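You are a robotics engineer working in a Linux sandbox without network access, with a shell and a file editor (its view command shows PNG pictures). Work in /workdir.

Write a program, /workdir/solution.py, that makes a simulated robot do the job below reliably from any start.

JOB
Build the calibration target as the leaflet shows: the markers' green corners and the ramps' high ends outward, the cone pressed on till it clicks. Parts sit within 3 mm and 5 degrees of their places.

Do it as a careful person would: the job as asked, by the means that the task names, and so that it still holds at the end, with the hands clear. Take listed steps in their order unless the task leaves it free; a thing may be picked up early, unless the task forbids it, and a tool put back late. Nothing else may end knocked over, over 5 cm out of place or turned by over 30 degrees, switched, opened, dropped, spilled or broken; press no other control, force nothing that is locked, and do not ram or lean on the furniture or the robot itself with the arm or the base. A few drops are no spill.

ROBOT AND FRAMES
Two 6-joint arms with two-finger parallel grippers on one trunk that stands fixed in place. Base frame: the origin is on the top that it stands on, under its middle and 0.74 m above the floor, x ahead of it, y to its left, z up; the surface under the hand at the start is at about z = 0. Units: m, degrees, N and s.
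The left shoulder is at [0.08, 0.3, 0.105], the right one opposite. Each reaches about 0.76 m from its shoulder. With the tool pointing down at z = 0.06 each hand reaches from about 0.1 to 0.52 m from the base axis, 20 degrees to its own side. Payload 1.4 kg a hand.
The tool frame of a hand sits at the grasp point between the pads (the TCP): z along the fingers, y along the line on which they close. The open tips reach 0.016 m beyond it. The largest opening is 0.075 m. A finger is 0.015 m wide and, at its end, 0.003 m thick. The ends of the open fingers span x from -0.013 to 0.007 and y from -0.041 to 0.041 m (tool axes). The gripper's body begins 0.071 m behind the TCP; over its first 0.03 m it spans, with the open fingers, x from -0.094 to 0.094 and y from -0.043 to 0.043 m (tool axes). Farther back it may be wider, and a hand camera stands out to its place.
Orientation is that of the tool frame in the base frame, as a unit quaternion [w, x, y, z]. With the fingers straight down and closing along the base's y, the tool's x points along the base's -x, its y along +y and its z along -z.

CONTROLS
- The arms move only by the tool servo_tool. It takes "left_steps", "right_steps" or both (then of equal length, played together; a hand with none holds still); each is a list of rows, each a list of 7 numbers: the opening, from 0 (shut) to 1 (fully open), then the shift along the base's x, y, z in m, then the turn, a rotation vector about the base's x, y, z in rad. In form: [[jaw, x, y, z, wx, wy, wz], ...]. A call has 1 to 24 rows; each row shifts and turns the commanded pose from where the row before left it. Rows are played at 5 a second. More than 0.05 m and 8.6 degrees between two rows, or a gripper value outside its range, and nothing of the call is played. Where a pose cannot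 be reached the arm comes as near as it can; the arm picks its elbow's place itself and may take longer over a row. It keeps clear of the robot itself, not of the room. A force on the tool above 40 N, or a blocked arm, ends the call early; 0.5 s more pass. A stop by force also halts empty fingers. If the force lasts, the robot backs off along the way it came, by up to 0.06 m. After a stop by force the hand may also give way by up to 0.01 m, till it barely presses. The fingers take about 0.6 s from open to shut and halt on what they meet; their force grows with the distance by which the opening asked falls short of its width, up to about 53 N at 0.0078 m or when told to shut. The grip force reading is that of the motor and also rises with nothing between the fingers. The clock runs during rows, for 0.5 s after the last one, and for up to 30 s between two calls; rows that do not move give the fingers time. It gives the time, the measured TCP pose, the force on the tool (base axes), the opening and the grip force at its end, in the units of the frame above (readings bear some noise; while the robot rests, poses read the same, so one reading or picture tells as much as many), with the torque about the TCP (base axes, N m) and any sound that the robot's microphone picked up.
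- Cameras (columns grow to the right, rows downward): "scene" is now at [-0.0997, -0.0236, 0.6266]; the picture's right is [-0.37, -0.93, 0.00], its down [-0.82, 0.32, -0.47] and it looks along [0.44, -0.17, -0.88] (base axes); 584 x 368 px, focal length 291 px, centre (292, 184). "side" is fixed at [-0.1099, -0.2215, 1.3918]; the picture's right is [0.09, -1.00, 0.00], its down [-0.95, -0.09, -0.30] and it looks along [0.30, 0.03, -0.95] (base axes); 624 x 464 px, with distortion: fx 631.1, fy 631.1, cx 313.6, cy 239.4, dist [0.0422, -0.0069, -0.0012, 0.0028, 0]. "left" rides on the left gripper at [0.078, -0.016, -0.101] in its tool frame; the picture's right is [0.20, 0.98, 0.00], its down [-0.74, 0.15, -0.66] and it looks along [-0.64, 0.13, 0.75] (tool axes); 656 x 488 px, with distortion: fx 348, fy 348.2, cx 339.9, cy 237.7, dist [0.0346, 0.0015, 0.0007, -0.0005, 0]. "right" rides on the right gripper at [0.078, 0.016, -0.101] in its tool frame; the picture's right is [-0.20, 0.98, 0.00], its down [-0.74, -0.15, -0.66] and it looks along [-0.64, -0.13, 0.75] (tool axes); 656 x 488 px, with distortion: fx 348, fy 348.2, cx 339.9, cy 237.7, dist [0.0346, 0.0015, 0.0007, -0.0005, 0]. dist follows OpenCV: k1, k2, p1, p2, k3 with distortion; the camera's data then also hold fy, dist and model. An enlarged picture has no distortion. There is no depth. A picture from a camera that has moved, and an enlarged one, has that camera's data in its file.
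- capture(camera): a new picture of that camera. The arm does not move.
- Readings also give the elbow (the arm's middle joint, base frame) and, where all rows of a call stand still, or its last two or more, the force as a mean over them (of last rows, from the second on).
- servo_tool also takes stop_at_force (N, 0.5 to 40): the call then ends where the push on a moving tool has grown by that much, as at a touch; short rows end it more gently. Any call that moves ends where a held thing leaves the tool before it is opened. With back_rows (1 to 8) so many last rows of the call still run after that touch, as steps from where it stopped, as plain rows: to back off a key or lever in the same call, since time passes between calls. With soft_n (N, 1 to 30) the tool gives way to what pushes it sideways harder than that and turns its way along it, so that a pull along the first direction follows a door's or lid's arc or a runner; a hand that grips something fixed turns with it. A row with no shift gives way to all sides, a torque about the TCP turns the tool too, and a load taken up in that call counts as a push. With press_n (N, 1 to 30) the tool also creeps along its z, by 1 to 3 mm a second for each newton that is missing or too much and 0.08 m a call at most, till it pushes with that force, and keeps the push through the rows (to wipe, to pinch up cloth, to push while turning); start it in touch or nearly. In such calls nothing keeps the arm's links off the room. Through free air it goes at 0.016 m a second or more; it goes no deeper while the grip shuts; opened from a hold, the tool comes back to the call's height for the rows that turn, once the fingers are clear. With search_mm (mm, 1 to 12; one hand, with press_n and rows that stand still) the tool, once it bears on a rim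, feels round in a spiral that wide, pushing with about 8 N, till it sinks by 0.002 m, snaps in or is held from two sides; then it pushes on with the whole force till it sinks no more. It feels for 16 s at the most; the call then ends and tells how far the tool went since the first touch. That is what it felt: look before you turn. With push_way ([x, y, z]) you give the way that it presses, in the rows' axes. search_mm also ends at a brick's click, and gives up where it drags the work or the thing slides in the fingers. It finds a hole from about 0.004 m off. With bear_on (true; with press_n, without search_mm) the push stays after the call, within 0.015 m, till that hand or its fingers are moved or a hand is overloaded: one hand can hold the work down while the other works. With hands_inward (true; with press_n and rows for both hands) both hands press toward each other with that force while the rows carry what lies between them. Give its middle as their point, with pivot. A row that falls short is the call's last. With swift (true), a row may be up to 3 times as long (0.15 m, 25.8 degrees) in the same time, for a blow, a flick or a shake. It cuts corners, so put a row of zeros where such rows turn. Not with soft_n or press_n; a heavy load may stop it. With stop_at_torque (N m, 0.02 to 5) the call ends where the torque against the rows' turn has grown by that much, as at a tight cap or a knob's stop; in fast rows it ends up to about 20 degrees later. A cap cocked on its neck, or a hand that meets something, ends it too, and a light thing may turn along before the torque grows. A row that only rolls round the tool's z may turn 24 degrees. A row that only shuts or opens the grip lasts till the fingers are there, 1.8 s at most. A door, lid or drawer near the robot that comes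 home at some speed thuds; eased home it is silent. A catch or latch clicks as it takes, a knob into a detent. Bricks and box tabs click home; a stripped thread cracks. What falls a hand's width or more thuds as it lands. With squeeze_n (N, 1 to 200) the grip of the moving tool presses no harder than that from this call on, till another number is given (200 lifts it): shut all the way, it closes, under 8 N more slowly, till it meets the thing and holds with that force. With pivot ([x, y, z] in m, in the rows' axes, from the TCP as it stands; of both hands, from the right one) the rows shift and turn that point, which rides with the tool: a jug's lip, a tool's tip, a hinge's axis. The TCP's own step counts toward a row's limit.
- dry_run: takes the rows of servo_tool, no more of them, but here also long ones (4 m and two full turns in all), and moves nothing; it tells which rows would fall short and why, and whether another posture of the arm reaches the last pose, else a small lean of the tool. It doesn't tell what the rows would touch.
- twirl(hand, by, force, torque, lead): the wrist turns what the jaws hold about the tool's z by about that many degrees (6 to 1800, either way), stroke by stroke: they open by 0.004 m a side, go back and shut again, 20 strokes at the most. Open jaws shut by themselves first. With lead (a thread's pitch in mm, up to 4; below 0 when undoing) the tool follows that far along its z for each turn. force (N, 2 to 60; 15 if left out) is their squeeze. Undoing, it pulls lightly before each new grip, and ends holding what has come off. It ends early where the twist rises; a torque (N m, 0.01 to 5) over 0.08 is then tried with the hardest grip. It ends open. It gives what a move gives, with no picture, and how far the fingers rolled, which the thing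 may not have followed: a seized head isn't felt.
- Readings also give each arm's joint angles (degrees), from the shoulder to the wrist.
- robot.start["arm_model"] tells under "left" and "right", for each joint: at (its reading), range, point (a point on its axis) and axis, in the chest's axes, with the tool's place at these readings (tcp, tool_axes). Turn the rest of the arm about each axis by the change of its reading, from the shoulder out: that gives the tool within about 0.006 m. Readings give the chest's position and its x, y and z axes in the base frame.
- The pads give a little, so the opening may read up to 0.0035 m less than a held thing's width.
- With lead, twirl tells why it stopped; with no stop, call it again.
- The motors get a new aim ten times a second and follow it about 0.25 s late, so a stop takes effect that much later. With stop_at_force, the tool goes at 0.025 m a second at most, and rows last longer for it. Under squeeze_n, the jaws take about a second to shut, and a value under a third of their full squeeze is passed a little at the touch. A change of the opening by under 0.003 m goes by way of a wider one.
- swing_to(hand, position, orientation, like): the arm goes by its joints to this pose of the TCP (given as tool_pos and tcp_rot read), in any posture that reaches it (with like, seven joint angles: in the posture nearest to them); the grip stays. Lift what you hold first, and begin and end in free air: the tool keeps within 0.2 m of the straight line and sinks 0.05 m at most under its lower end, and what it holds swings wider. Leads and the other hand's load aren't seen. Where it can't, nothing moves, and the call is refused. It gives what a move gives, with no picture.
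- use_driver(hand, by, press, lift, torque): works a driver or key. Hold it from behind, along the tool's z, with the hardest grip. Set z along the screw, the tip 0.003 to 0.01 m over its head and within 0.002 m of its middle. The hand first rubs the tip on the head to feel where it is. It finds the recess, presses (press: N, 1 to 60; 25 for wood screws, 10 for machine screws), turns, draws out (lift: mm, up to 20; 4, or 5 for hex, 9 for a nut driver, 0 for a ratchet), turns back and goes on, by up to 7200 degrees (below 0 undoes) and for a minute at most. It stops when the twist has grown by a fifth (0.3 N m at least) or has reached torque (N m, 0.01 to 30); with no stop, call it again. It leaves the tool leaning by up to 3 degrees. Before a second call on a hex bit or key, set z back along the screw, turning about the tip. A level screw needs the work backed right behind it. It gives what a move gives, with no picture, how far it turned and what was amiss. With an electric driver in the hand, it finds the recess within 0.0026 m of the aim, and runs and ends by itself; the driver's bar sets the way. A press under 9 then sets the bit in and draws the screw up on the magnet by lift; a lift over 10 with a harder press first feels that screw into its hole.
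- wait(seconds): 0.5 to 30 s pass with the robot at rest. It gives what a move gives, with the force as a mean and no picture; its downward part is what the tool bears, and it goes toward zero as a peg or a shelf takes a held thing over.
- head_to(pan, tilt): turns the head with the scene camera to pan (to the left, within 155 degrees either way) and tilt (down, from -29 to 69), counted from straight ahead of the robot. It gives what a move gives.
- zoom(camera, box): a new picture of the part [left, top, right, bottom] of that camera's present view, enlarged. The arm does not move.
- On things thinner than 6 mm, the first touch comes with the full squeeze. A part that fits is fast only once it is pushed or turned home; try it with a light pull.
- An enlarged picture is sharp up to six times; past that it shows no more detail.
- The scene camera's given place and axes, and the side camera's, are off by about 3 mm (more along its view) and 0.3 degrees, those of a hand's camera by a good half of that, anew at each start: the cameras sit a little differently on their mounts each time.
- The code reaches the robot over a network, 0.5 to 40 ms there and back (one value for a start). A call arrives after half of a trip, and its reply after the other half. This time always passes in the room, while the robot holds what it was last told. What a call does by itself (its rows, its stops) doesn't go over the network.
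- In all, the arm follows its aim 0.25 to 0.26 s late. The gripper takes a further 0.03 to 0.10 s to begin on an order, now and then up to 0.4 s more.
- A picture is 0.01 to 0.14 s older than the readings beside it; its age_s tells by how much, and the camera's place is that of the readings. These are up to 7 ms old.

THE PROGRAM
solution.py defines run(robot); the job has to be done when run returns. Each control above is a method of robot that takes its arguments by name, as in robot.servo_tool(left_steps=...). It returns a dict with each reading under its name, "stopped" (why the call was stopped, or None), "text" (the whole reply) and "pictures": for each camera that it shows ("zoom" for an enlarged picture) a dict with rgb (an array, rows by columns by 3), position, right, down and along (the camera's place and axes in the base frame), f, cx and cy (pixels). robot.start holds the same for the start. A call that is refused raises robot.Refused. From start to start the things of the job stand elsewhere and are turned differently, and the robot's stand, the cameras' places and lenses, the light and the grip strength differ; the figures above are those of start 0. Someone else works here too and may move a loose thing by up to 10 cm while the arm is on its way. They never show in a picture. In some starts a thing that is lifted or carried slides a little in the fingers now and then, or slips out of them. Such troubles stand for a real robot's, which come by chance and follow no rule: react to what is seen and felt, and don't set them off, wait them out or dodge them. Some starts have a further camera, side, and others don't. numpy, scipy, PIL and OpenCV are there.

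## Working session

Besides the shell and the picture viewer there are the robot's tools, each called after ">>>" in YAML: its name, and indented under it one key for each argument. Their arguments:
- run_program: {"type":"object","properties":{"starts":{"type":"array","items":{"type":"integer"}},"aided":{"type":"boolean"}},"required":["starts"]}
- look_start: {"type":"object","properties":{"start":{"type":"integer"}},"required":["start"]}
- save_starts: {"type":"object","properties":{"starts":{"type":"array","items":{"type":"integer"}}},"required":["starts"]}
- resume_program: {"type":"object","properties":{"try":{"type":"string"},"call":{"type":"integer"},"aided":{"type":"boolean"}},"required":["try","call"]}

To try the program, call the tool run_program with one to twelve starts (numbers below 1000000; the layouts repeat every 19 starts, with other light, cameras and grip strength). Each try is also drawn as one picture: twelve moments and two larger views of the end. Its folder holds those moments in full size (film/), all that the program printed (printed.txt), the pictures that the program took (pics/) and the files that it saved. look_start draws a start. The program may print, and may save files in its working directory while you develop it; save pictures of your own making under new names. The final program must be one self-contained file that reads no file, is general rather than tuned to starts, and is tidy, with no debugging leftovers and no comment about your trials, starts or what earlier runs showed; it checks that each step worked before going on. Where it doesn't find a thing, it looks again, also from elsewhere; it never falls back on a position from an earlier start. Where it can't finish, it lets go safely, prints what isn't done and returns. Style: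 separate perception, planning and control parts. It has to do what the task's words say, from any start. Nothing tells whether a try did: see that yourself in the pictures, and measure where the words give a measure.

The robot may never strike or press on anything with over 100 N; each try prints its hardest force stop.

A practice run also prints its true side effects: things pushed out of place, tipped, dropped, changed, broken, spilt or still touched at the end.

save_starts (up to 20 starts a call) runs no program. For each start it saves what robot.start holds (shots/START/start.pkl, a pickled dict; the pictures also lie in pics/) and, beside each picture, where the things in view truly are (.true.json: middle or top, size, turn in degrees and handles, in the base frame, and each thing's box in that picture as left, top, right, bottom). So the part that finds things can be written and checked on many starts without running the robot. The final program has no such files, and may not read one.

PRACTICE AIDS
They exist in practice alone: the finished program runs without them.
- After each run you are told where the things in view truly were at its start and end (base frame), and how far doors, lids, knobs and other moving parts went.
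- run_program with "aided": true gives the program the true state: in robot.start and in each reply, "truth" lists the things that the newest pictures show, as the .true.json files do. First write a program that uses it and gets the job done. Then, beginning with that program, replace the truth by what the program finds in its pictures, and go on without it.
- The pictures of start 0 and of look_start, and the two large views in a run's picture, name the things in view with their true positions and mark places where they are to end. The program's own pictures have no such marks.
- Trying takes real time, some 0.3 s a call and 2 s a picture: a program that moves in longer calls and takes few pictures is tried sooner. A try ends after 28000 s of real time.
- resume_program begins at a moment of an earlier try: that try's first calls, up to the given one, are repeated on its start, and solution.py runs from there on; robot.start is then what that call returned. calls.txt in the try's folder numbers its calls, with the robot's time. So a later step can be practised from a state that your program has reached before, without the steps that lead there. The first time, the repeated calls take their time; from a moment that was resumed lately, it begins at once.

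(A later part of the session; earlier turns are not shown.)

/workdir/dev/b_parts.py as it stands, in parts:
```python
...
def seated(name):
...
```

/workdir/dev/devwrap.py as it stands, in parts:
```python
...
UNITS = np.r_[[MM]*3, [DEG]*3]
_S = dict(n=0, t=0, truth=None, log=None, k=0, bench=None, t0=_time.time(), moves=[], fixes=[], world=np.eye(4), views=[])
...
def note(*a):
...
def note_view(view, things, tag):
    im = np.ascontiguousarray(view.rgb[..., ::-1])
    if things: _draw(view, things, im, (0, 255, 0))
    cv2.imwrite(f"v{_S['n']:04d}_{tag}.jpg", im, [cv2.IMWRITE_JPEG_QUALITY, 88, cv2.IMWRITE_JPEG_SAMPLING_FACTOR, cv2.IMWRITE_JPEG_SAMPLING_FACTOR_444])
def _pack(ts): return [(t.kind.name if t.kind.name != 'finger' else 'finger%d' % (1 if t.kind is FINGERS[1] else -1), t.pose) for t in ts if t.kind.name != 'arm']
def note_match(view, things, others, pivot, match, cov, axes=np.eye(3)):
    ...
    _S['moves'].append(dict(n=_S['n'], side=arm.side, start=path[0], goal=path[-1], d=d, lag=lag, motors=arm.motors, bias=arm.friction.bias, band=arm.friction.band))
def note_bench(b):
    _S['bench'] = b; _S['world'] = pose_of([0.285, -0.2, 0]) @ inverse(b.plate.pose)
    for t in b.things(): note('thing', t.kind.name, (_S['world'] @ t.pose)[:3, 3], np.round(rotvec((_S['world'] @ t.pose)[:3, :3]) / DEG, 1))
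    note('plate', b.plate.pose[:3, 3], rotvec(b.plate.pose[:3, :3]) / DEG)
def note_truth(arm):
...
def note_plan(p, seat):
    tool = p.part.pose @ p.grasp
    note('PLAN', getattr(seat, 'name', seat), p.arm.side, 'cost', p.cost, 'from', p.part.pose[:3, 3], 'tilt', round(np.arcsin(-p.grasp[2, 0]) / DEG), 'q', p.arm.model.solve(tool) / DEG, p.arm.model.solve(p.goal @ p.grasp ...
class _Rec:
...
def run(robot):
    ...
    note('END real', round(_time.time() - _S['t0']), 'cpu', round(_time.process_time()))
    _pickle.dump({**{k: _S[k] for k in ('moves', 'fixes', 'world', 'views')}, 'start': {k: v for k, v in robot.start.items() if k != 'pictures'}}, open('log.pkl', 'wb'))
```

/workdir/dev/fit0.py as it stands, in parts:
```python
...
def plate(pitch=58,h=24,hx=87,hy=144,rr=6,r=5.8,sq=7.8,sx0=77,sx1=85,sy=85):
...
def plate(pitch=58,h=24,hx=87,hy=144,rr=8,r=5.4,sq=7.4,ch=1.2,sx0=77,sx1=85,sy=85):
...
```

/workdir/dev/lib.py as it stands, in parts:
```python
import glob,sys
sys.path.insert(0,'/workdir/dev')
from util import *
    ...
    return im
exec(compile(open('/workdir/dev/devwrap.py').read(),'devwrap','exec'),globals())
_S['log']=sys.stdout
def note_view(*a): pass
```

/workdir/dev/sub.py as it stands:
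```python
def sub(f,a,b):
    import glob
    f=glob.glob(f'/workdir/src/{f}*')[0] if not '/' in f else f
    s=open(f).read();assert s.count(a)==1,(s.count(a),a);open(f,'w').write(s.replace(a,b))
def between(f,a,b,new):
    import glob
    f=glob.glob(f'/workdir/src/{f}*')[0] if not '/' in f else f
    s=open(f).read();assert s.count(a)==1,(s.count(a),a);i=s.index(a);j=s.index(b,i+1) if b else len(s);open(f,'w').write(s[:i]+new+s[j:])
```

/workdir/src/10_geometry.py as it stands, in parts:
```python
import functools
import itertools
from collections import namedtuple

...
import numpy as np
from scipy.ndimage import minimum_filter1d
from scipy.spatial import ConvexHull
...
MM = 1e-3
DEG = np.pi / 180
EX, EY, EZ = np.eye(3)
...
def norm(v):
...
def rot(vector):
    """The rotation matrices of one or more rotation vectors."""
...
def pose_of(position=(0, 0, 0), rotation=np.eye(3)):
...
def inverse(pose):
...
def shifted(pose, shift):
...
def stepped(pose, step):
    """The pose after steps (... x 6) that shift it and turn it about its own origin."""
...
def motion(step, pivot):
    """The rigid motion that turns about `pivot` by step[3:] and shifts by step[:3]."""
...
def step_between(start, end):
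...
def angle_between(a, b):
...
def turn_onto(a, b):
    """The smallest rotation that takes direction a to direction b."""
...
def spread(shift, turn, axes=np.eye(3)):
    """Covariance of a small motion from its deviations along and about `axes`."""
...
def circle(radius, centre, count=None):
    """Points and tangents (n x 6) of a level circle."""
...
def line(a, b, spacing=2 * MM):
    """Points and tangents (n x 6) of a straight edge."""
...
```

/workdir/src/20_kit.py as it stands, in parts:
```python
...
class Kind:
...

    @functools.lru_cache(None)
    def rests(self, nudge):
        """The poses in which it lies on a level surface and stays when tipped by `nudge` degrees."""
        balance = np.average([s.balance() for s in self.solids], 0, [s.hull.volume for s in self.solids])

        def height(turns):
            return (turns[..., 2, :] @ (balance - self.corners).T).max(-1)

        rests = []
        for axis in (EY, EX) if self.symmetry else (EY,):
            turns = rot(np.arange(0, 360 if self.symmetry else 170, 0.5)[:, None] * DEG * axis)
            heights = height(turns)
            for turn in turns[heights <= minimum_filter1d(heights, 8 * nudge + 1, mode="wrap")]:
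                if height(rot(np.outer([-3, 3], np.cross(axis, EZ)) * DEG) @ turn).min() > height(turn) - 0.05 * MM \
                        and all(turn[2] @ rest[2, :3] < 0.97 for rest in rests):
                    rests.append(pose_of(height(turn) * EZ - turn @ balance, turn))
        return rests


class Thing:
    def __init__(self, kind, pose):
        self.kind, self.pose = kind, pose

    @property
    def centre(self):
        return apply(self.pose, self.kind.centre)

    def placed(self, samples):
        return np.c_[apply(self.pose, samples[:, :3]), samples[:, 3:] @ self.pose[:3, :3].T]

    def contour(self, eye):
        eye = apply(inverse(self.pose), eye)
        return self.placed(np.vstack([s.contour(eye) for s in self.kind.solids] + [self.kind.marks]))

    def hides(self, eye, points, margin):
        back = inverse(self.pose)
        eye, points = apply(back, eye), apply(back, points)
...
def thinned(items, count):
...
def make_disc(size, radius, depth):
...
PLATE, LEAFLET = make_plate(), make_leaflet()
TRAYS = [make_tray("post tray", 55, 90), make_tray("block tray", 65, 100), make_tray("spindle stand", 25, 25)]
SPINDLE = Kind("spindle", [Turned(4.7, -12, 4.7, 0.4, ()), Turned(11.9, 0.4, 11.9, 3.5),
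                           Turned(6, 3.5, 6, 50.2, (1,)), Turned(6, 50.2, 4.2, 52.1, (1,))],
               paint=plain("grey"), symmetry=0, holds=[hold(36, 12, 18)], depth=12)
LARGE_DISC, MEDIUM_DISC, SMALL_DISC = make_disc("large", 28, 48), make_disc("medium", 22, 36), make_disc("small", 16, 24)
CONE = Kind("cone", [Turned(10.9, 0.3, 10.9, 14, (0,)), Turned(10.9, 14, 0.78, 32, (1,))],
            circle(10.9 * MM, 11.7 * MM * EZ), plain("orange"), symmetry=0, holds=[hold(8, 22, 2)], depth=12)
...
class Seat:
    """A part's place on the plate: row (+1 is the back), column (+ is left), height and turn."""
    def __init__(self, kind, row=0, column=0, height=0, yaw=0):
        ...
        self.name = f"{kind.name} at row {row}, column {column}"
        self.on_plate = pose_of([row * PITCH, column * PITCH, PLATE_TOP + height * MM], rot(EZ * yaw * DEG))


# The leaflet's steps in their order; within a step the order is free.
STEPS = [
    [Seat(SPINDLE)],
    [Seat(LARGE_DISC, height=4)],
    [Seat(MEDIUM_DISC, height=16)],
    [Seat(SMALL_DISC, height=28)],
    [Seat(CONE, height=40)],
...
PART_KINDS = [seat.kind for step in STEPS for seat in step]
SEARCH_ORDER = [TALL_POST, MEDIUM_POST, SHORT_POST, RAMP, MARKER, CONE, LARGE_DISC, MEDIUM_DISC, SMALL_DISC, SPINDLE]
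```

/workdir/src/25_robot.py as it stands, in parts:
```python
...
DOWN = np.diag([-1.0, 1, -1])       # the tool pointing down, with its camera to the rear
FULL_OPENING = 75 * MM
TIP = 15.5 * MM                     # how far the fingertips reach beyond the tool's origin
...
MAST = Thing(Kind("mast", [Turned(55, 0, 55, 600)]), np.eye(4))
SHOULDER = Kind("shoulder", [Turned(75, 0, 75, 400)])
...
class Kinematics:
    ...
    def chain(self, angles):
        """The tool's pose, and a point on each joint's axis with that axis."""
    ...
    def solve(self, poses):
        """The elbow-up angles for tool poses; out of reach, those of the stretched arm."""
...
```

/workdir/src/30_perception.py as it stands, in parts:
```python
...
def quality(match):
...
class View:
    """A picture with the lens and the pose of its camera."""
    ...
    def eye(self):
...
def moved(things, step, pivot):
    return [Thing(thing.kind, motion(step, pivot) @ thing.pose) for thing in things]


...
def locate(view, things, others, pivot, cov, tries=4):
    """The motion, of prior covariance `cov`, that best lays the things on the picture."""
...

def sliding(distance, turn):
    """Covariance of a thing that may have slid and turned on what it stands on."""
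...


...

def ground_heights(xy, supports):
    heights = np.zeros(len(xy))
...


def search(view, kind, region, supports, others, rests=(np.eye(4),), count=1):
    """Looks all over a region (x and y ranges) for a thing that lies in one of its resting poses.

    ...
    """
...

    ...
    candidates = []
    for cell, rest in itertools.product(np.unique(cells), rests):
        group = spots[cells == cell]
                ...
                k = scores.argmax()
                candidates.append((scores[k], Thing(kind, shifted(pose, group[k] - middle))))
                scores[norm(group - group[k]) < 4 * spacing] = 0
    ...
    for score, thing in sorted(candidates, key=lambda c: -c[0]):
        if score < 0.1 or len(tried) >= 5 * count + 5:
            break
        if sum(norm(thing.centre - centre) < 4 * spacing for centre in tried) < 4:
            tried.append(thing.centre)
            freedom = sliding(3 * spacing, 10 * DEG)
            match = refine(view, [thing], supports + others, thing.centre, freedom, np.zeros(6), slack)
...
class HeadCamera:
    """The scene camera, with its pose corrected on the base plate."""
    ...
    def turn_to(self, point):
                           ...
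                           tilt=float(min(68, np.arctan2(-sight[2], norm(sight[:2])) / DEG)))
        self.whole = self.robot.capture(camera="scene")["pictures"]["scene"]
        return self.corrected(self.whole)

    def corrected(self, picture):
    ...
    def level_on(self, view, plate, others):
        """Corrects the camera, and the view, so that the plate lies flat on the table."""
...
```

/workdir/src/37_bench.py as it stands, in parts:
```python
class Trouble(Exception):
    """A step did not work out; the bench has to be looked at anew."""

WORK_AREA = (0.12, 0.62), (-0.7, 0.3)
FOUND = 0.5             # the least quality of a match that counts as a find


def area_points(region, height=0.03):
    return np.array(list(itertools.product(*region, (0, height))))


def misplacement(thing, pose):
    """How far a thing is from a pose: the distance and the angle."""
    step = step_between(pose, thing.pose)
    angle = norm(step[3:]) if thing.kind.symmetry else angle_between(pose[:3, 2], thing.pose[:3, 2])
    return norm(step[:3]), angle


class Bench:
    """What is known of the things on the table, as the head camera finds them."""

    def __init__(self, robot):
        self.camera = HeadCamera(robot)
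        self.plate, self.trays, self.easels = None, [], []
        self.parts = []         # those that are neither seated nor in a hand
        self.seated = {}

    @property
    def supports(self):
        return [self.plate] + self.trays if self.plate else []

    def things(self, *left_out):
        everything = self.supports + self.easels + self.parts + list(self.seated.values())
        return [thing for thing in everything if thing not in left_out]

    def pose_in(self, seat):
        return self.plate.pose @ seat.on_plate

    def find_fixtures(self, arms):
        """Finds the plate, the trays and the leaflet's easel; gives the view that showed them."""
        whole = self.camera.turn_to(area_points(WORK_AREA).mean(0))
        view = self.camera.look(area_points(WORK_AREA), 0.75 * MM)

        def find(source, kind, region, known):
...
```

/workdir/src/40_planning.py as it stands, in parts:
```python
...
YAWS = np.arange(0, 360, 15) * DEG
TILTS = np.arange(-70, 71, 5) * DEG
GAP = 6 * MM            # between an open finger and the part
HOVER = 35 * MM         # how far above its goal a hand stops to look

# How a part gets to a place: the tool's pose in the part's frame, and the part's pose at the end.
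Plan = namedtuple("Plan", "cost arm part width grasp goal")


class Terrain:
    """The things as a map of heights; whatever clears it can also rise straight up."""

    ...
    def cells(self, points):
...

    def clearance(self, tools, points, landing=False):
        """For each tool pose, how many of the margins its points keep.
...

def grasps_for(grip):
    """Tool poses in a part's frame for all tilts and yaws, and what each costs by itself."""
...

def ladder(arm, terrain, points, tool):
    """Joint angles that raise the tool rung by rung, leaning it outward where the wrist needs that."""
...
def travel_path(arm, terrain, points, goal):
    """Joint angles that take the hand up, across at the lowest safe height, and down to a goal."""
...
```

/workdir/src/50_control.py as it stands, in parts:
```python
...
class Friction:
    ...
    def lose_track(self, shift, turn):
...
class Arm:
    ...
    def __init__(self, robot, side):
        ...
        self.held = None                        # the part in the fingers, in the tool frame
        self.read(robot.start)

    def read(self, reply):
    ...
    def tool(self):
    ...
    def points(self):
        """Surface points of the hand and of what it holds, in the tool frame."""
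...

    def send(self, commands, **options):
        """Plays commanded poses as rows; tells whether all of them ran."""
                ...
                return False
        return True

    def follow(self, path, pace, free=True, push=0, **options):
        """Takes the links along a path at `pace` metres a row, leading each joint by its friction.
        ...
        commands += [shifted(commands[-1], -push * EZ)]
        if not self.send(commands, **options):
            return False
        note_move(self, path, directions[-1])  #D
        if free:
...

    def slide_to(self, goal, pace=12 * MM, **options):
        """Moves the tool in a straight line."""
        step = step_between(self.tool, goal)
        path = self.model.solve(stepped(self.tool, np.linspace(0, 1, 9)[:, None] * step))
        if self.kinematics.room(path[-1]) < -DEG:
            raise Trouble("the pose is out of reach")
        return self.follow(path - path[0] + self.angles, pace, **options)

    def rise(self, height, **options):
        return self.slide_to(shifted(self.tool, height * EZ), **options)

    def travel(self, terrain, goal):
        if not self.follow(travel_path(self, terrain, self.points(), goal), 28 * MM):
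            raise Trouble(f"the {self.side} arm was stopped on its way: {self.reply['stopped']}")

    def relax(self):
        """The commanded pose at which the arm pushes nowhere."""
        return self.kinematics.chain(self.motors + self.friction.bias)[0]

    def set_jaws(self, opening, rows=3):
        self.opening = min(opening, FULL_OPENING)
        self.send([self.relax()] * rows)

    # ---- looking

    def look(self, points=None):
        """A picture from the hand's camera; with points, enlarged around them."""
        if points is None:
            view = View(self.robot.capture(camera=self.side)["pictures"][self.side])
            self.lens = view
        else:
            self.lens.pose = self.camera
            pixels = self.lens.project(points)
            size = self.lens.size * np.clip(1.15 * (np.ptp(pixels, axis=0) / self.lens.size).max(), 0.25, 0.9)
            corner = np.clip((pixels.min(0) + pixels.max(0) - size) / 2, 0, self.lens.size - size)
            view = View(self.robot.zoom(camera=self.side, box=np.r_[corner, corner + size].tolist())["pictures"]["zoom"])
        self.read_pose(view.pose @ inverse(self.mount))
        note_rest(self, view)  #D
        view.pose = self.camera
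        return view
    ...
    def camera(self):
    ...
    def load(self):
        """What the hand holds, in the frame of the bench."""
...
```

```bash
cd /workdir && python3 - <<'E'
import sys;sys.path.insert(0,'dev')
from sub import *
sub('20','''    def __init__(self, kind, pose):
        self.kind, self.pose = kind, pose
''','''    def __init__(self, kind, pose, astray=False):
        self.kind, self.pose = kind, pose
        self.astray = astray        # it may lean on something instead of lying level
''')
# ---------------- planning
between('40','HOVER = 35','class Terrain','''HOVER = 35 * MM         # how far above its goal a hand stops to look
REGRASP = 8             # the cost of putting a part down on its way

# How an arm takes a part; `grasp` is the tool's pose in the part's frame.
Plan = namedtuple("Plan", "cost arm part width grasp")


''')
between('40','def grasps_for','def ladder','''@functools.lru_cache(None)
def grasps_for(grip):
    """Tool poses in a part's frame for all tilts and yaws, and what each costs by itself."""
    reach = np.minimum((abs(grip.height - grip.floor) - 6.5 * MM * np.abs(np.sin(TILTS))) / np.cos(TILTS), 12 * MM)
    contact = np.c_[-reach / 5, 0 * reach, TIP - reach]
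    turns = rot(EX * np.pi * (grip.floor > grip.height)) @ rot(YAWS[:, None] * EZ) @ rot(-TILTS[:, None, None] * EY) @ DOWN
    poses = pose_of(grip.height * EZ - (turns @ contact[:, None, :, None])[..., 0], turns)
    allowed = np.isin(np.round(YAWS / DEG), grip.yaws) if grip.yaws else np.ones(len(YAWS), bool)
    return poses, np.where((reach > 0.5 * MM)[:, None] & allowed, (TILTS[:, None] / (28 * DEG)) ** 2, np.inf)


def landing_costs(arm, terrain, tools, width, rise, costs):
    """Adds to the costs of tool poses how cramped the arm is there, and `rise` above them."""
    angles = arm.model.solve(np.stack([tools, shifted(tools, rise * EZ)]))
    room = arm.kinematics.room(angles).min(0) / DEG
    costs = costs + np.interp(room, [0, 2.5, 5, 10, 20, 40], [25, 4, 1.8, 0.7, 0.25, 0], left=np.inf)
    costs = costs + np.where(np.abs(tools[..., 2, 1]) < 0.3, 0.2 * angles[0, ..., 5] ** 2 + 40 * tools[..., 2, 1] ** 2, np.inf)
    usable = np.isfinite(costs)
    kept = terrain.clearance(tools[usable], arm.shape.points(width + 2 * GAP), landing=True)
    costs[usable] += np.array([np.inf, 16, 6, 2, 0.6, 0])[kept]
    return costs


def stops_for(kind, goal, terrain):
    """Poses in which a part can be put down to be taken anew: on the free table, or turned in its seat."""
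    rests = kind.rests(12)
    rests = rests[:1] if kind in DISCS else rests
    poses = [pose_of(rotation=rot(yaw * EZ)) @ rest for rest in rests
             for yaw in (YAWS[::2] if kind.symmetry or rest[2, 2] < 0.99 else [0])]
    spots = np.array(list(itertools.product(np.arange(0.15, 0.46, 0.03), np.arange(-0.6, 0.25, 0.03), [0])))
    footprint = np.vstack([circle(r, 0 * EZ, 32)[:, :3] for r in np.linspace(0, kind.radius + 10 * MM, 6)])
    spots = spots[terrain.clearance(pose_of(spots), footprint + [0, 0, TIP], landing=True) > 0]
    return poses, spots


''')
between('40','def stops_for','def ladder','''def stops_for(kind, goal, terrain):
    """Poses in which a part can be put down to be taken anew: on the free table, or turned in its seat."""
    rests = [pose_of(rotation=rot(yaw * EZ)) @ rest for rest in kind.rests(12)[:1 if kind in DISCS else None]
             for yaw in (YAWS[::2] if kind.symmetry or rest[2, 2] < 0.99 else [0])]
    spots = np.array(list(itertools.product(np.arange(0.15, 0.46, 0.03), np.arange(-0.6, 0.25, 0.03), [0])))
    spots = spots[terrain.room_around(spots) > kind.radius + 25 * MM]
    stops = [shifted(rest, spot) for rest in rests
             for spot in scattered(spots, 40 if rest[2, 2] > 0.99 and not kind.symmetry else 400 // max(len(rests), 40) + 2)]
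    return stops + [goal @ pose_of(rotation=rot(yaw * EZ)) for yaw in YAWS[6::6] if kind.symmetry]


def scattered(points, count):
    """So many of the points, spread evenly over the area that they cover."""
    centres = kmeans2(points, thinned(points, count), minit="matrix")[0] if len(points) > count else points
    return [points[norm(points - centre).argmin()] for centre in centres]


class Route:
    """The ways for a part to get to its goal: directly, or put down and taken anew at stops."""

    def __init__(self, terrains, kind, goal, stops=()):
        self.terrains, self.kind, self.poses = terrains, kind, [goal, *stops]
        self.rises = [kind.depth + 15 * MM] + [HOVER] * len(stops)
        self.setting = {}
        for arm, grip in itertools.product(terrains, kind.holds):
            costs = np.array([self.costs(arm, grip, pose, rise) for pose, rise in zip(self.poses, self.rises)])
            self.setting[arm, grip] = costs if kind.symmetry else costs.min(2, keepdims=True)
        self.remaining = np.r_[0, np.full(len(stops), np.inf)]
        for costs in list(self.setting.values()) * 3:
            self.remaining = np.minimum(self.remaining, (costs + self.onward(costs)).min((1, 2)) + REGRASP)

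    def costs(self, arm, grip, pose, rise):
        grasps, costs = grasps_for(grip)
        tools, costs = pose @ grasps, costs.copy()
        costs[(tools[..., 2, 2] > -0.3) | (np.abs(tools[..., 2, 1]) > 0.3)] = np.inf
        usable = np.isfinite(costs)
        if usable.any():
            costs[usable] = landing_costs(arm, self.terrains[arm], tools[usable], grip.width, rise, costs[usable])
        return costs

    def onward(self, costs):
        """For each grasp, the cost of the cheapest way on from holding the part so."""
        return (costs + self.remaining[:, None, None]).min(0)

    def taking(self, part):
        """The plan for taking the part as it lies."""
        plans = []
        for (arm, grip), setting in self.setting.items():
            totals = (self.costs(arm, grip, part.pose, HOVER) + self.onward(setting)).ravel()
            plans.append(Plan(totals.min(), arm, part, grip.width, grasps_for(grip)[0].reshape(-1, 4, 4)[totals.argmin()]))
        return min(plans, key=lambda plan: plan.cost)

    def landing(self, arm):
        """Where an arm best sets down the part as it lies in its fingers: the cost and the pose."""
        spins = pose_of(rotation=rot(YAWS[:1 if self.kind.symmetry else None, None] * EZ))
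        options = []
        for pose, rise, remaining in zip(self.poses, self.rises, self.remaining):
            tools = shifted(pose @ spins @ inverse(arm.held.pose), 3 * MM * EZ)
            costs = landing_costs(arm, self.terrains[arm], tools, arm.width - GAP, rise - 10 * MM, remaining)
            options.append((costs.min(), pose @ spins[costs.argmin()]))
        return min(options, key=lambda option: option[0])


''')
sub('40','''    def clearance(self, tools''','''    def room_around(self, points):
        """How far the table is free around points."""
        return self.CELL * cv2.distanceTransform(np.uint8(self.layers[0] == 0), cv2.DIST_L2, 5)[self.cells(points)]

    def clearance(self, tools''')
sub('10','from scipy.ndimage','from scipy.cluster.vq import kmeans2\nfrom scipy.ndimage')
sub('20','LARGE_DISC, MEDIUM_DISC, SMALL_DISC = make_disc("large", 28, 48), make_disc("medium", 22, 36), make_disc("small", 16, 24)',
 'DISCS = [make_disc("large", 28, 48), make_disc("medium", 22, 36), make_disc("small", 16, 24)]')
sub('20','Seat(LARGE_DISC','Seat(DISCS[0]');sub('20','Seat(MEDIUM_DISC','Seat(DISCS[1]');sub('20','Seat(SMALL_DISC','Seat(DISCS[2]')
sub('20','LARGE_DISC, MEDIUM_DISC, SMALL_DISC, SPINDLE]','*DISCS, SPINDLE]')

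# ---------------- perception
between('30','def sliding','def ground_heights','''def sliding(distance, turn, astray=False):
    """Covariance of a thing that may have slid and turned on what it stands on; `astray`, also tipped."""
    rise, tip = (distance, 2 * turn) if astray else (0.01 * MM, 0.005 * DEG)
    return spread([distance, distance, rise], [tip, tip, turn])


def settle(view, thing, others, distance):
    """The thing where the picture shows it, having slid by about `distance`, and the match."""
    match = locate(view, [thing], others, thing.centre, sliding(distance, distance / thing.kind.radius), 2)
    return moved([thing], match.step, thing.centre)[0], match


''')
sub('30','return [Thing(thing.kind, motion(step, pivot) @ thing.pose) for thing in things]','return [Thing(thing.kind, motion(step, pivot) @ thing.pose, thing.astray) for thing in things]')
sub('30','def search(view, kind, region, supports, others, rests=(np.eye(4),), count=1):','def search(view, kind, region, supports, others, count=1, astray=False):')
sub('30','"""Looks all over a region (x and y ranges) for a thing that lies in one of its resting poses.','"""Looks all over a region (x and y ranges) for a thing that stands upright or, `astray`, lies anyhow.')
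sub('30','itertools.product(np.unique(cells), rests)','itertools.product(np.unique(cells), [np.eye(4)] + (kind.rests(1) if astray else []))')
sub('30','Thing(kind, shifted(pose, group[k] - middle))))','Thing(kind, shifted(pose, group[k] - middle), astray)))')
sub('30','freedom = sliding(3 * spacing, 10 * DEG)','freedom = sliding(3 * spacing, 10 * DEG) + sliding(2 * MM, 4 * DEG, astray)')
sub('30','len(tried) >= 5 * count + 5','len(tried) >= 5 * count + (60 if astray else 5)')
sub('30','for centre in tried) < 4:','for centre in tried) < (16 if astray else 4):')
sub('30','''        self.whole = self.robot.capture(camera="scene")["pictures"]["scene"]
''','''
    def overview(self):
        self.whole = self.robot.capture(camera="scene")["pictures"]["scene"]
''')

# ---------------- bench
between('37','WORK_AREA =',None,'''WORK_AREA = (0.12, 0.62), (-0.7, 0.3)
WIDE_AREA = (-0.04, 0.72), (-0.8, 0.42)
FOUND = 0.5             # the least quality of a match that counts as a find


def area_points(region, height=0.03):
    return np.array(list(itertools.product(*region, (0, height))))


def misplacement(thing, pose):
    """How far a thing is from a pose: the distance and the angle."""
    step = step_between(pose, thing.pose)
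    angle = norm(step[3:]) if thing.kind.symmetry else angle_between(pose[:3, 2], thing.pose[:3, 2])
    return norm(step[:3]), angle


def lies_at(thing, pose, distance=2.2 * MM, angle=4 * DEG):
    return all(np.less(misplacement(thing, pose), (distance, angle)))


class Bench:
    """What is known of the things on the table, as the head camera finds them."""

    def __init__(self, robot):
        self.camera = HeadCamera(robot)
        self.plate, self.trays, self.easels = None, [], []
        self.parts = []         # those that are neither seated nor in a hand
        self.seated = {}
        self.mirages = []       # finds that a closer look did not bear out

    @property
    def supports(self):
        return [self.plate] + self.trays if self.plate else []

    def things(self, *left_out):
        everything = self.supports + self.easels + self.parts + list(self.seated.values())
        return [thing for thing in everything if thing not in left_out]

    def pose_in(self, seat):
        return self.plate.pose @ seat.on_plate

    def open_seats(self):
        return [seat for step in STEPS for seat in step if seat not in self.seated]

    def missing(self, kind, arms):
        return PART_KINDS.count(kind) - sum(thing.kind is kind for thing in self.things() + arms)

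    def find_fixtures(self, view, whole, arms):
        """Finds the plate, the leaflet's easel and the trays."""
        def find(source, kind, region, known):
            return [thing for thing, match in search(source, kind, region, [], known)[:1] if quality(match) > FOUND]

        if not self.plate:
            plates = find(view, PLATE, WORK_AREA, arms)
            if not plates:
                raise Trouble("the base plate is not in sight")
            self.camera.level_on(view, plates[0], arms)
            self.plate = settle(view, plates[0], arms, 3 * MM)[0]
        self.easels = find(whole, LEAFLET, ((0.3, 0.7), (-0.6, 0.3)), arms + [self.plate]) or self.easels
        for kind in TRAYS:
            if all(tray.kind is not kind for tray in self.trays):
                self.trays += find(view, kind, WORK_AREA, arms + self.supports + self.easels)

    def check_parts(self, view, arms):
        """Forgets the parts that are no longer where they were."""
        for seat, part in list(self.seated.items()):
            covered = any(other.lies_over(seat) for other in self.seated)
            found, match = settle(view, part, self.things(part) + arms, 1.5 * MM)
            note("seated?", seat.name, quality(match), match.seen, np.divide(misplacement(found, self.pose_in(seat)), (MM, DEG)))  #D
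            if not covered and (quality(match) < 0.8 * FOUND or not lies_at(found, self.pose_in(seat))):
                del self.seated[seat]
                self.parts.append(Thing(part.kind, found.pose, astray=True))
        checked = [settle(view, part, self.things(part) + arms, 2 * MM) for part in self.parts]
        self.parts = [part for part, match in checked if quality(match) > FOUND]

    def find_parts(self, view, arms, region, astray):
        """Searches a view for the parts that are missing."""
        for kind in SEARCH_ORDER:
            if (missing := self.missing(kind, arms)) > 0:
                found = search(view, kind, region, self.supports, self.things(*self.supports) + arms, missing, astray)
                note("search", kind.name, astray, [(t.pose[:3, 3], t.pose[2, :3], quality(m)) for t, m in found[:missing + 1]])  #D
                self.parts += [thing for thing, match in found if quality(match) > FOUND and not self.is_mirage(thing)][:missing]

    def is_mirage(self, thing):
        return sum(other.kind is thing.kind and lies_at(thing, other.pose, 10 * MM, 20 * DEG) for other in self.mirages) > 1

    def survey(self, arms):
        """Looks over the bench; `arms` are the things of the robot that hide parts of it."""
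        if not self.plate:
            self.camera.turn_to(area_points(WORK_AREA).mean(0))
        whole = self.camera.overview()
        view = self.camera.look(area_points(WORK_AREA), 0.75 * MM)
        self.find_fixtures(view, whole, arms)
        self.check_parts(view, arms)
        self.find_parts(view, arms, WORK_AREA, astray=False)
        self.find_parts(view, arms, WIDE_AREA, astray=True)
        note_view(view, self.things(), "survey")  #D
        note_bench(self)  #D
''')
sub('20','''rot(EZ * yaw * DEG))

''','''rot(EZ * yaw * DEG))

    def lies_over(self, other):
        offset = self.on_plate[:3, 3] - other.on_plate[:3, 3]
        return norm(offset[:2]) < MM < offset[2]

''')

# ---------------- control
between('50','    def send(self','    def follow','''    def send(self, commands):
        """Plays commanded poses as rows."""
        for first in range(0, len(commands), 24):
            poses = [self.command, *commands[first:first + 24]]
            rows = [[self.opening / FULL_OPENING, *step_between(a, b).tolist()] for a, b in zip(poses, poses[1:])]
            self.read(self.robot.servo_tool(**{self.side + "_steps": rows}))
            self.command = poses[-1]
            self.sounds += str(self.reply.get("heard", ""))
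            note_wrench(self)  #D
            if self.reply["stopped"] or "out of reach" in self.reply["text"]:
                note("TEXT", self.reply["text"][:400])  #D
                self.command = self.slack_command()
                self.friction.lose_track(4 * MM, DEG)
                raise Trouble(f"the {self.side} arm stopped short: {self.reply['stopped'] or 'out of reach'}")

''')
sub('50','def follow(self, path, pace, free=True, push=0, **options):','def follow(self, path, pace, free=True, push=0):')
sub('50','''        if not self.send(commands, **options):
            return False
''','''        self.send(commands)
''')
between('50','''        return True

    def slide_to''','    # ---- looking','''
    def slide_to(self, goal, pace=12 * MM, **options):
        """Moves the tool in a straight line."""
        step = step_between(self.tool, goal)
        path = self.model.solve(stepped(self.tool, np.linspace(0, 1, 9)[:, None] * step))
        if self.kinematics.room(path[-1]) < -1.5 * DEG:
            raise Trouble("the pose is out of reach")
        self.follow(path - path[0] + self.angles, pace, **options)

    def rise(self, height, **options):
        self.slide_to(shifted(self.tool, height * EZ), **options)

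    def travel(self, terrain, goal):
        self.follow(travel_path(self, terrain, self.points(), goal), 28 * MM)

    def press(self, goal):
        """Presses down a few newtons harder, holding the tool in line with a pose."""
        step = 0.7 * step_between(self.tool, goal)
        step[2] = -4 * MM
        self.send([stepped(self.command, step)])

    @property
    def push(self):
        return self.reply[self.side + "_contact_force"][2]

    def slack_command(self):
        """The commanded pose at which the arm pushes nowhere."""
        return self.kinematics.chain(self.motors + self.friction.bias)[0]

    def relax(self, rows=2):
        step = step_between(self.command, self.slack_command())
        rows += int(norm(step[:3]) / (25 * MM) + norm(step[3:]) / (6 * DEG))
        self.send(stepped(self.command, np.linspace(0, 1, rows + 1)[1:, None] * step))

    def set_jaws(self, opening):
        self.opening = min(opening, FULL_OPENING)
        self.relax(3)

''')
sub('50','''        self.read(robot.start)
''','''        self.sounds = ""                        # all that was heard while it moved
        self.read(robot.start)
''')
sub('dev/devwrap.py','def note_bench(b):','''def note_wrench(arm):
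    _S.setdefault('wrench', []).append(dict(n=_S['n'], side=arm.side, motors=arm.motors, lag=arm.kinematics.solve(arm.command) - arm.motors, F=np.r_[arm.reply[arm.side + '_contact_force'], arm.reply[arm.side + '_torque']], width=arm.width))
def note_bench(b):''')
sub('dev/devwrap.py',"for k in ('moves', 'fixes', 'world', 'views')}","for k in ('moves', 'fixes', 'world', 'views', 'wrench', 'surveys') if k in _S}")
sub('dev/devwrap.py',"    im = np.ascontiguousarray(view.rgb[..., ::-1])\n","""    im = np.ascontiguousarray(view.rgb[..., ::-1])
    cv2.imwrite(f"s{_S['n']:04d}.png", im)
    _S.setdefault('surveys', []).append(dict(n=_S['n'], pose=view.pose, focal=view.focal, middle=view.middle, dist=view.distortion, things=_pack(things), truth=_S['truth']))
""")
sub('dev/devwrap.py',", p.arm.model.solve(p.goal @ p.grasp) / DEG","")
sub('dev/devwrap.py',"for t in b.things(): note","for t in b.things(*b.seated.values()): note")
E
cat > src/55_worker.py <<'E'
PARKING = {"left": (25, 0.26), "right": (-120, 0.32)}       # azimuth and distance from the arm's base
RETRIES = np.array([(0, 0, 0), (0, 0, 0), (1.5, 0, 0), (-1.5, 0, 0), (0, 1.5, 0), (0, -1.5, 0)]) * MM
CLICK_FORCE = 33        # the hardest push on the cone, in N


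def nearest_spin(kind, goal, pose):
    """The goal pose of a part, spun about its axis to be nearest to its pose if it is round."""
    if kind.symmetry:
        return goal
    return pose_of(goal[:3, 3], turn_onto(pose[:3, 2], goal[:3, 2]) @ pose[:3, :3])


class Worker(Arm):
    """An arm with its skills at the bench; each is guided and checked through the hand's camera."""

    def __init__(self, robot, side, bench):
        super().__init__(robot, side)
        self.bench, self.partner = bench, None
        self.calibrated = False

    def terrain(self, *left_out):
        return Terrain(self.bench.things(*left_out) + [self.partner.body, MAST, Thing(SHOULDER, pose_of(self.kinematics.base))])

    def azimuth_of(self, point):
        return np.arctan2(*(point - self.kinematics.base)[1::-1]) / DEG

    def pose_around(self, azimuth, distance, height, lean, roll=0):
        """A tool pose by its place around the arm's base, with its angles in degrees."""
        heading = rot(EZ * azimuth * DEG)
        return pose_of(self.kinematics.base + heading @ [distance, 0, height],
                       heading @ rot(-EY * lean * DEG) @ rot(EZ * roll * DEG) @ DOWN)

    def draw_in(self):
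        self.slide_to(self.pose_around(self.azimuth_of(self.tool[:3, 3]), 0.3, 0.17, 15), 25 * MM)

    def park(self):
        goal = self.pose_around(*PARKING[self.side], 0.16, 15)
        if norm(goal[:3, 3] - self.tool[:3, 3]) > 0.04:
            self.travel(self.terrain(), goal)

    def calibrate(self):
        """Learns the arm's errors from a few looks at the nearest large fixture."""
        bench = self.bench
        target = min(bench.supports, key=lambda thing: norm(thing.centre - self.kinematics.base) - thing.kind.radius)
        self.opening, finger_fits = FULL_OPENING, []
        for turn, *place in ((0, 0.25, 0.18, 10, 0), (-20, 0.3, 0.15, 5, 50), (15, 0.3, 0.15, 5, -50)):
            self.travel(self.terrain(), self.pose_around(self.azimuth_of(target.centre) + turn, *place))
            view = self.look()
            for _ in range(2 if turn == 0 else 1):
                self.sight(view, [target] + bench.things(target, *bench.easels), bench.easels)
            finger_fits.append(self.find_fingers())
        self.model.fingers = max(finger_fits, key=lambda fit: fit[0])[1]
        self.calibrated = True

    # ---- looking

    def look_near(self, point):
        """A view from the hand, whose pose is corrected on the fixtures around a point."""
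        view, bench = self.look(), self.bench
        if ground_heights(point[None, :2], [bench.plate])[0]:
            self.sight(view, [bench.plate], bench.things(bench.plate))
        elif near := [thing for thing in bench.supports if norm(thing.centre - point) < thing.kind.radius + 0.1]:
            self.sight(view, near, bench.things(*near), sliding(0.4 * MM, 0.1 * DEG))
        return view

    def spot(self, part, distance):
        """Looks at a part, which may be off by about `distance`, and updates its pose."""
        view = self.look_near(part.centre)
        found = self.sight(view, [part], self.bench.things(part), sliding(distance, distance * DEG / MM, part.astray), 0.4)
        if not found:
            self.bench.parts.remove(part)
            self.bench.mirages.append(part)
            raise Trouble(f"the {part.kind.name} is not where it was")
        part.pose = nearest_spin(part.kind, found[0].pose, part.pose)

    def check_load(self, looseness):
        if not any(self.find_load(looseness * factor) for factor in (1, 3, 8)):
            raise Trouble(f"the {self.held.kind.name} is not seen in the fingers")

    def check_load_at(self, goal, looseness=1):
        self.check_load(looseness)
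        self.look_near(goal[:3, 3])
        note_truth(self)  #D

    # ---- taking

    def approach(self, plan):
        """Hovers over a part and looks at it; tells whether it lies as planned."""
        planned = plan.part.pose
        self.opening = min(plan.width + 2 * GAP, FULL_OPENING)
        self.travel(self.terrain(), shifted(planned @ plan.grasp, HOVER * EZ))
        self.spot(plan.part, 3 * MM)
        return lies_at(plan.part, planned, 6 * MM, 10 * DEG)

    def take(self, plan):
        part = plan.part
        self.slide_to(shifted(part.pose @ plan.grasp, 6 * MM * EZ))
        self.spot(part, 1.5 * MM)
        for _ in range(3):
            self.slide_to(part.pose @ plan.grasp)
            error = norm(step_between(self.tool, part.pose @ plan.grasp)[:3])
            note("grasp error", step_between(self.tool, part.pose @ plan.grasp) / UNITS)  #D
            if error < 1.1 * MM:
                break
        if error > 4 * MM:
            raise Trouble(f"the fingers do not get round the {part.kind.name}")
        self.set_jaws(0)
        note("closed", self.width, self.reply[self.side + "_grasp_force"], step_between(self.tool, part.pose @ plan.grasp) / UNITS)  #D
        if abs(self.width - plan.width) > 5 * MM:
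            raise Trouble(f"the fingers missed the {part.kind.name}")
        self.bench.parts.remove(part)
        self.held = Thing(part.kind, inverse(self.tool) @ part.pose)
        note_truth(self)  #D

    def lift(self):
        self.rise(HOVER - 10 * MM, free=False)
        self.check_load(2)
        note_truth(self)  #D

    # ---- setting down

    def aim(self, goal, height=0):
        """The tool's pose that holds the part so high above a goal."""
        return shifted(nearest_spin(self.held.kind, goal, self.load().pose), height * EZ) @ inverse(self.held.pose)

    def height_over(self, goal):
        return self.load().pose[2, 3] - goal[2, 3]

    def align(self, goal, depth):
        """Brings the part in line with its goal, just above where it enters."""
        for attempt in range(4):
            self.slide_to(self.aim(goal, depth + max(5 - attempt, 3) * MM))
            self.check_load_at(goal)
            error = step_between(self.load().pose, self.aim(goal, depth) @ self.held.pose)
            note("align error", error / UNITS)  #D
            if norm(error[:2]) < (0.7 + 0.1 * attempt) * MM and norm(error[3:]) < 1.2 * DEG:
                return

    def lower(self, goal, depth):
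        """Lowers the part in stages; tells whether it went most of the way in."""
        for stage in np.arange(depth - 9 * MM, 6 * MM, -15 * MM):
            self.slide_to(self.aim(goal, stage), 5 * MM, free=False)
            note("stage", stage, self.height_over(goal), self.reply[self.side + "_contact_force"])  #D
            if self.height_over(goal) > stage + 6 * MM:
                return False
        self.slide_to(self.aim(goal), 5 * MM, free=False, push=3 * MM)
        note("insert error", step_between(self.tool, self.aim(goal)) / UNITS, self.reply[self.side + "_contact_force"])  #D
        note_truth(self)  #D
        for _ in range(3):
            if depth and self.height_over(goal) > 1.5 * MM and self.push < 16:
                self.press(self.aim(goal))
                note("push", step_between(self.tool, self.aim(goal)) / UNITS, self.reply[self.side + "_contact_force"])  #D
        return self.height_over(goal) < 6 * MM

    def click_on(self, goal):
        """Presses the cone harder and harder; tells whether it clicked."""
        for _ in range(14):
            if self.clicked or self.push > CLICK_FORCE:
                break
            self.press(self.aim(goal))
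            note("press", step_between(self.tool, self.aim(goal)) / UNITS, self.reply[self.side + "_contact_force"])  #D
        return self.clicked

    @property
    def clicked(self):
        return "snap" in self.sounds or "click" in self.sounds

    def set_down(self, goal, depth):
        """Carries the part to a goal, into or onto which it slides by `depth`."""
        kind = self.held.kind
        self.travel(self.terrain(), shifted(goal, (depth + 15 * MM) * EZ) @ inverse(self.held.pose))
        self.check_load_at(goal, 2)
        for offset in RETRIES:
            self.align(shifted(goal, offset), depth)
            self.sounds = ""
            entered = self.lower(shifted(goal, offset), depth)
            if entered and depth and kind is CONE:
                entered = self.click_on(goal)
            self.relax()
            self.check_load_at(goal)
            note("set", entered, step_between(self.load().pose, self.aim(goal) @ self.held.pose) / UNITS)  #D
            if self.clicked or entered and lies_at(self.load(), goal, 5 * MM, 8 * DEG):
                return
            self.rise(depth + 6 * MM - self.height_over(goal), free=False)
        raise Trouble(f"the {kind.name} does not go into its place")

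    def release(self, goal):
        """Lets go of the part, draws back and looks how it lies."""
        part, self.held = Thing(self.held.kind, goal, astray=True), None
        self.bench.parts.append(part)
        self.set_jaws(self.width + 2 * GAP)
        self.rise(HOVER - 10 * MM)
        self.spot(part, 1.5 * MM)
        note("released", np.divide(misplacement(part, goal), (MM, DEG)))  #D
        return part

    def recover(self):
        """After a setback: stops pushing, and opens the fingers unless they still hold their part."""
        self.relax()
        if self.held and self.width < 5 * MM:
            self.held = None
        if not self.held and not self.opening:
            self.set_jaws(self.width + 2 * GAP)
E
cat > src/60_job.py <<'E'
# ======================================================================================
# The job: the leaflet's steps in their order, with a new look at the bench after each setback
# ======================================================================================

PATIENCE = 12           # tries for one seat
AWKWARD = 14            # a plan that costs more is worth putting the part down on its way


class Job:
    def __init__(self, robot):
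        self.setbacks = (Trouble, robot.Refused)
        self.bench = Bench(robot)
        self.arms = right, left = [Worker(robot, side, self.bench) for side in ("right", "left")]
        right.partner, left.partner = left, right
        self.clicked = False

    def survey(self):
        for arm in self.arms:
            if self.bench.plate:
                arm.recover()
            else:
                arm.draw_in()
            arm.park()
        self.bench.survey([arm.body for arm in self.arms] + [arm.load() for arm in self.arms if arm.held])

    def parts_of(self, kind):
        return [part for part in self.bench.parts if part.kind is kind]

    def look_around(self, kind):
        """Searches the table through the hands' cameras for a part that the head does not see."""
        right, left = self.arms
        outlooks = [(right, azimuth, 0.2, 0.15, 0) for azimuth in (-90, -45, 0, 45)]
        outlooks += [(right, azimuth, 0.33, 0.15, 5) for azimuth in (70, 35, 0, -35)]
        outlooks += [(left, azimuth, 0.25, 0.15, 0) for azimuth in (0, -40, -80)]
        for arm, *place in outlooks:
            self.ready(arm)
            with contextlib.suppress(Trouble):
                arm.travel(arm.terrain(), arm.pose_around(*place))
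                view = arm.look_near(arm.tool[:3, 3])
                self.bench.find_parts(view, arm.in_the_picture() + [arm.partner.body], WIDE_AREA, astray=True)
                note_view(view, self.bench.things(), "around")  #D
            if self.parts_of(kind):
                return
        raise Trouble(f"no {kind.name} is in sight")

    def ready(self, arm):
        arm.partner.park()
        if not arm.calibrated:
            arm.calibrate()

    def route(self, seat, part=None, relay=False):
        terrains = {arm: arm.terrain(part) for arm in self.arms}
        goal = self.bench.pose_in(seat)
        return Route(terrains, seat.kind, goal, stops_for(seat.kind, goal, terrains[self.arms[0]]) if relay else ())

    def choose(self, seats):
        """The plan for the first seat, with the part that leaves the best choice for the others."""
        parts = self.parts_of(seats[0].kind)
        plans = [[self.route(seat, part).taking(part) for part in parts] for seat in seats if seat.kind is seats[0].kind]
        note("costs", [[plan.cost for plan in row] for row in plans])  #D
        order = min(itertools.permutations(range(len(parts))),
                    key=lambda picks: sum(min(row[k].cost, 2 * AWKWARD) for row, k in zip(plans, picks)))
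        plan = plans[0][order[0]]
        if plan.cost > AWKWARD:
            plan = self.route(seats[0], plan.part, relay=True).taking(plan.part)
        if not np.isfinite(plan.cost):
            raise Trouble(f"no grasp takes the {plan.part.kind.name} to its place")
        return plan

    def tick_off(self, part):
        """Counts a part as seated if it lies in one of its seats; tells whether it does."""
        for seat in self.bench.open_seats():
            if seat.kind is part.kind and lies_at(part, self.bench.pose_in(seat)) and (part.kind is not CONE or self.clicked):
                self.bench.parts.remove(part)
                self.bench.seated[seat] = Thing(part.kind, self.bench.pose_in(seat))
                return True
        return False

    def fetch(self, seats):
        if not self.parts_of(seats[0].kind):
            self.look_around(seats[0].kind)
        plan = self.choose(seats)
        known = plan.arm.calibrated
        self.ready(plan.arm)
        note_plan(plan, seats[0])  #D
        if known and plan.arm.approach(plan) and not self.tick_off(plan.part):
            plan.arm.take(plan)
            plan.arm.lift()

    def deliver(self, arm, seat):
        cost, goal = self.route(seat).landing(arm)
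        if cost > AWKWARD:
            cost, goal = self.route(seat, relay=True).landing(arm)
        note("LANDING", cost, goal[:3, 3], goal[2, :3])  #D
        if not np.isfinite(cost):
            raise Trouble(f"there is no place to set down the {seat.kind.name}")
        arm.set_down(goal, seat.kind.depth if np.allclose(goal[:3, 3], self.bench.pose_in(seat)[:3, 3]) else 0)
        self.clicked |= arm.clicked
        self.tick_off(arm.release(goal))

    def advance(self):
        """Does the next thing for the first open seat."""
        seats = self.bench.open_seats()
        if not any(arm.held for arm in self.arms):
            self.fetch(seats)
        for arm in self.arms:
            if arm.held:
                self.deliver(arm, next(seat for seat in seats if seat.kind is arm.held.kind))

    def run(self):
        tries, surveyed = Counter(), False
        while tries[len(self.bench.seated)] < PATIENCE:
            tries[len(self.bench.seated)] += 1
            try:
                if not surveyed or not self.bench.open_seats():
                    self.survey()
                    surveyed = True
                if not self.bench.open_seats():
                    print("The target is built.")
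                    return
                self.advance()
            except self.setbacks as setback:
                print("Setback:", setback)
                note("SETBACK", setback)  #D
                surveyed = False
        self.give_up()

    def give_up(self):
        print("Not done:", "; ".join(seat.name for seat in self.bench.open_seats()))


def run(robot):
    Job(robot).run()
E
python3 - <<'E'
import sys;sys.path.insert(0,'/workdir/dev')
from sub import *
sub('10','import functools\n','import contextlib\nimport functools\n');sub('10','import namedtuple','import Counter, namedtuple')
E
cat > dev/t_plan.py <<'E'
import sys,time;sys.path.insert(0,'/workdir/dev')
from lib import *
import lib
class R: Refused=KeyError
def setup(st):
    r=R();r.start=load(f'shots/{st%19}/start.pkl');L=load(f'runs/005_start{st}/log.pkl')
    job=Job(r);b=job.bench
    b.camera.turn_to=lambda p:None;b.camera.overview=lambda:View(L['whole']);b.camera.look=lambda p,d:b.camera.corrected(L['mos'])
    for a in job.arms: park(a)
    b.survey([a.body for a in job.arms]);return job
def park(a): a.angles=a.model.solve(a.pose_around(*PARKING[a.side],0.16,15))
def leg(job):
    b=job.bench;seats=b.open_seats()
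    t0=time.time();p=job.choose(seats);note_plan(p,seats[0]);t1=time.time();a=p.arm;park(a.partner)
    a.width=a.opening=p.width+2*GAP
    path=travel_path(a,a.terrain(),a.points(),shifted(p.part.pose@p.grasp,HOVER*EZ));a.angles=path[-1]
    b.parts.remove(p.part);a.held=Thing(p.part.kind,inverse(p.grasp));a.width=p.width;a.opening=0
    def set_down(goal,depth):
        a.angles=travel_path(a,a.terrain(),a.points(),shifted(goal@p.grasp,(depth+15*MM)*EZ))[-1];a.sounds='snap'
    def release(goal):
        a.held=None;b.parts.append(Thing(p.part.kind,goal));return b.parts[-1]
    a.set_down,a.release=set_down,release
    job.deliver(a,seats[0]);print('times',round(t1-t0,1),round(time.time()-t1,1))
if __name__=='__main__':
    job=setup(int(sys.argv[1]))
    if len(sys.argv)>2:
        job.parts_of(CONE)[0].pose=pose_of([.53,.2,0])
    while job.bench.open_seats(): leg(job)
E
time python3 dev/t_plan.py 22 c 2>&1 | grep -v "thing\|search" | cut -c1-200
```

```text
0 0s plate [0.2837 -0.2026 0.] [-0.001 -0.0019 -0.2196]
0 0s costs [[]]
Traceback (most recent call last):
  File "/workdir/dev/t_plan.py", line 28, in <module>
    while job.bench.open_seats(): leg(job)
                                  ~~~^^^^^
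  File "/workdir/dev/t_plan.py", line 14, in leg
    t0=time.time();p=job.choose(seats);note_plan(p,seats[0]);t1=time.time();a=p.arm;park(a.partner)
                     ~~~~~~~~~~^^^^^^^
  File "/workdir/src/60_job.py", line 63, in choose
    plan = plans[0][order[0]]
                    ~~~~~^^^
IndexError: tuple index out of range
real	1m29.219s
user	1m30.042s
sys	0m0.302s
```

```bash
cd /workdir && python3 dev/t_plan.py 22 c 2>&1 | grep "thing\|search" | cut -c1-220; ls runs/005_start22
```

```text
0 0s search red ball post False [[[0.2818 0.0245 0.018] [0. 0. 1.00] 0.6974] [[0.282 0.0825 0.018] [0. -0. 1.00] 0.6651] [[0.2823 0.1405 0.018] [-0. 0. 1.00] 0.208]]
0 0s search blue ball post False [[[0.2822 0.1404 0.018] [0. 0. 1.00] 0.72] [[0.222 0.0828 0.018] [0. -0. 1.00] 0.6827] [[0.3243 0.1616 0.] [0. 0. 1.00] 0.068]]
0 0s search yellow ball post False [[[0.2217 0.0248 0.018] [0. -0. 1.00] 0.6119] [[0.2222 0.1408 0.018] [0. 0. 1.00] 0.5866] [[0.1985 0.0029 0.018] [0. -0. 1.00] 0.0745]]
0 0s search ramp block False [[[0.2956 -0.4976 0.018] [0. 0. 1.00] 0.80] [[0.2227 -0.5675 0.018] [-0. -0. 1.00] 0.78] [[0.2991 -0.5179 0.018] [0. -0. 1.00] 0.3136]]
0 0s search corner marker False [[[0.2952 -0.5677 0.018] [-0. 0. 1.00] 0.695] [[0.2959 -0.4277 0.018] [0. -0. 1.00] 0.6692] [[0.2238 -0.4274 0.018] [0. 0. 1.00] 0.6569] [[0.2235 -0.4975 0.018] [0. -0. 1.00] 0.6427] [[0.2
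0 0s search cone False [[[0.334 0.2041 -0.] [0. 0. 1.00] 0.6297] [[0.2036 -0.2488 0.0256] [0. -0. 1.00] 0.1905]]
0 0s search large step disc False [[[0.4162 -0.5345 -0.] [-0. 0. 1.00] 0.71] [[0.2194 -0.4944 0.018] [0. 0. 1.00] 0.2681]]
0 0s search medium step disc False [[[0.4249 0.1116 -0.] [0. 0. 1.00] 0.82] [[0.2927 -0.557 0.018] [0. -0. 1.00] 0.2357]]
0 0s search small step disc False [[[0.4431 -0.4389 0.] [-0. -0. 1.00] 0.5954] [[0.2836 -0.0485 -0.] [-0. -0. 1.00] 0.3325]]
0 0s search spindle False [[[0.3588 0.0289 -0.] [-0. 0. 1.00] 0.2461] [[0.207 -0.0026 0.018] [-0. 0. 1.00] 0.2372]]
0 0s search spindle True [[[0.6911 -0.0668 0.0124] [-0.99 -0.0003 -0.1203] 0.4738] [[0.72 0.0638 0.0121] [-1.00 0.009 -0.0876] 0.4381]]
0 0s thing base plate [0.285 -0.2 0.] [0. 0. 0.]
0 0s thing post tray [0.2519 0.0849 0.] [0. 0. -0.]
0 0s thing block tray [0.2618 -0.495 -0.] [0. 0. -0.]
0 0s thing leaflet [0.5337 -0.1593 -0.] [-0. 0. -172.40]
0 0s thing red ball post [0.2822 0.0271 0.018] [0. 0. 0.2]
0 0s thing red ball post [0.2822 0.0851 0.018] [0. 0. 0.2]
0 0s thing blue ball post [0.2822 0.143 0.018] [0. 0. 0.2]
0 0s thing blue ball post [0.2222 0.0852 0.018] [0. 0. 0.2]
0 0s thing yellow ball post [0.2221 0.0272 0.018] [0. 0. 0.2]
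0 0s thing yellow ball post [0.2222 0.1431 0.018] [0. 0. 0.2]
0 0s thing ramp block [0.298 -0.4949 0.018] [-0. 0. -179.70]
0 0s thing ramp block [0.2254 -0.5651 0.018] [0. 0. 89.60]
0 0s thing corner marker [0.2979 -0.5651 0.018] [0. 0. 0.1]
0 0s thing corner marker [0.298 -0.4251 0.018] [-0. 0. -179.90]
0 0s thing corner marker [0.2259 -0.4251 0.018] [0. 0. 89.90]
0 0s thing corner marker [0.2259 -0.4951 0.018] [0. -0. 180.00]
0 0s thing cone [0.3338 0.2069 0.] [0. 0. 0.2]
0 0s thing large step disc [0.4187 -0.5314 -0.] [0. 0. 0.2]
0 0s thing medium step disc [0.425 0.1147 -0.] [0. 0. 0.2]
0 0s thing small step disc [0.4453 -0.4357 -0.] [0. 0. 0.2]
calls.txt
film
film.png
log.pkl
pics
printed.txt
solution.py
```

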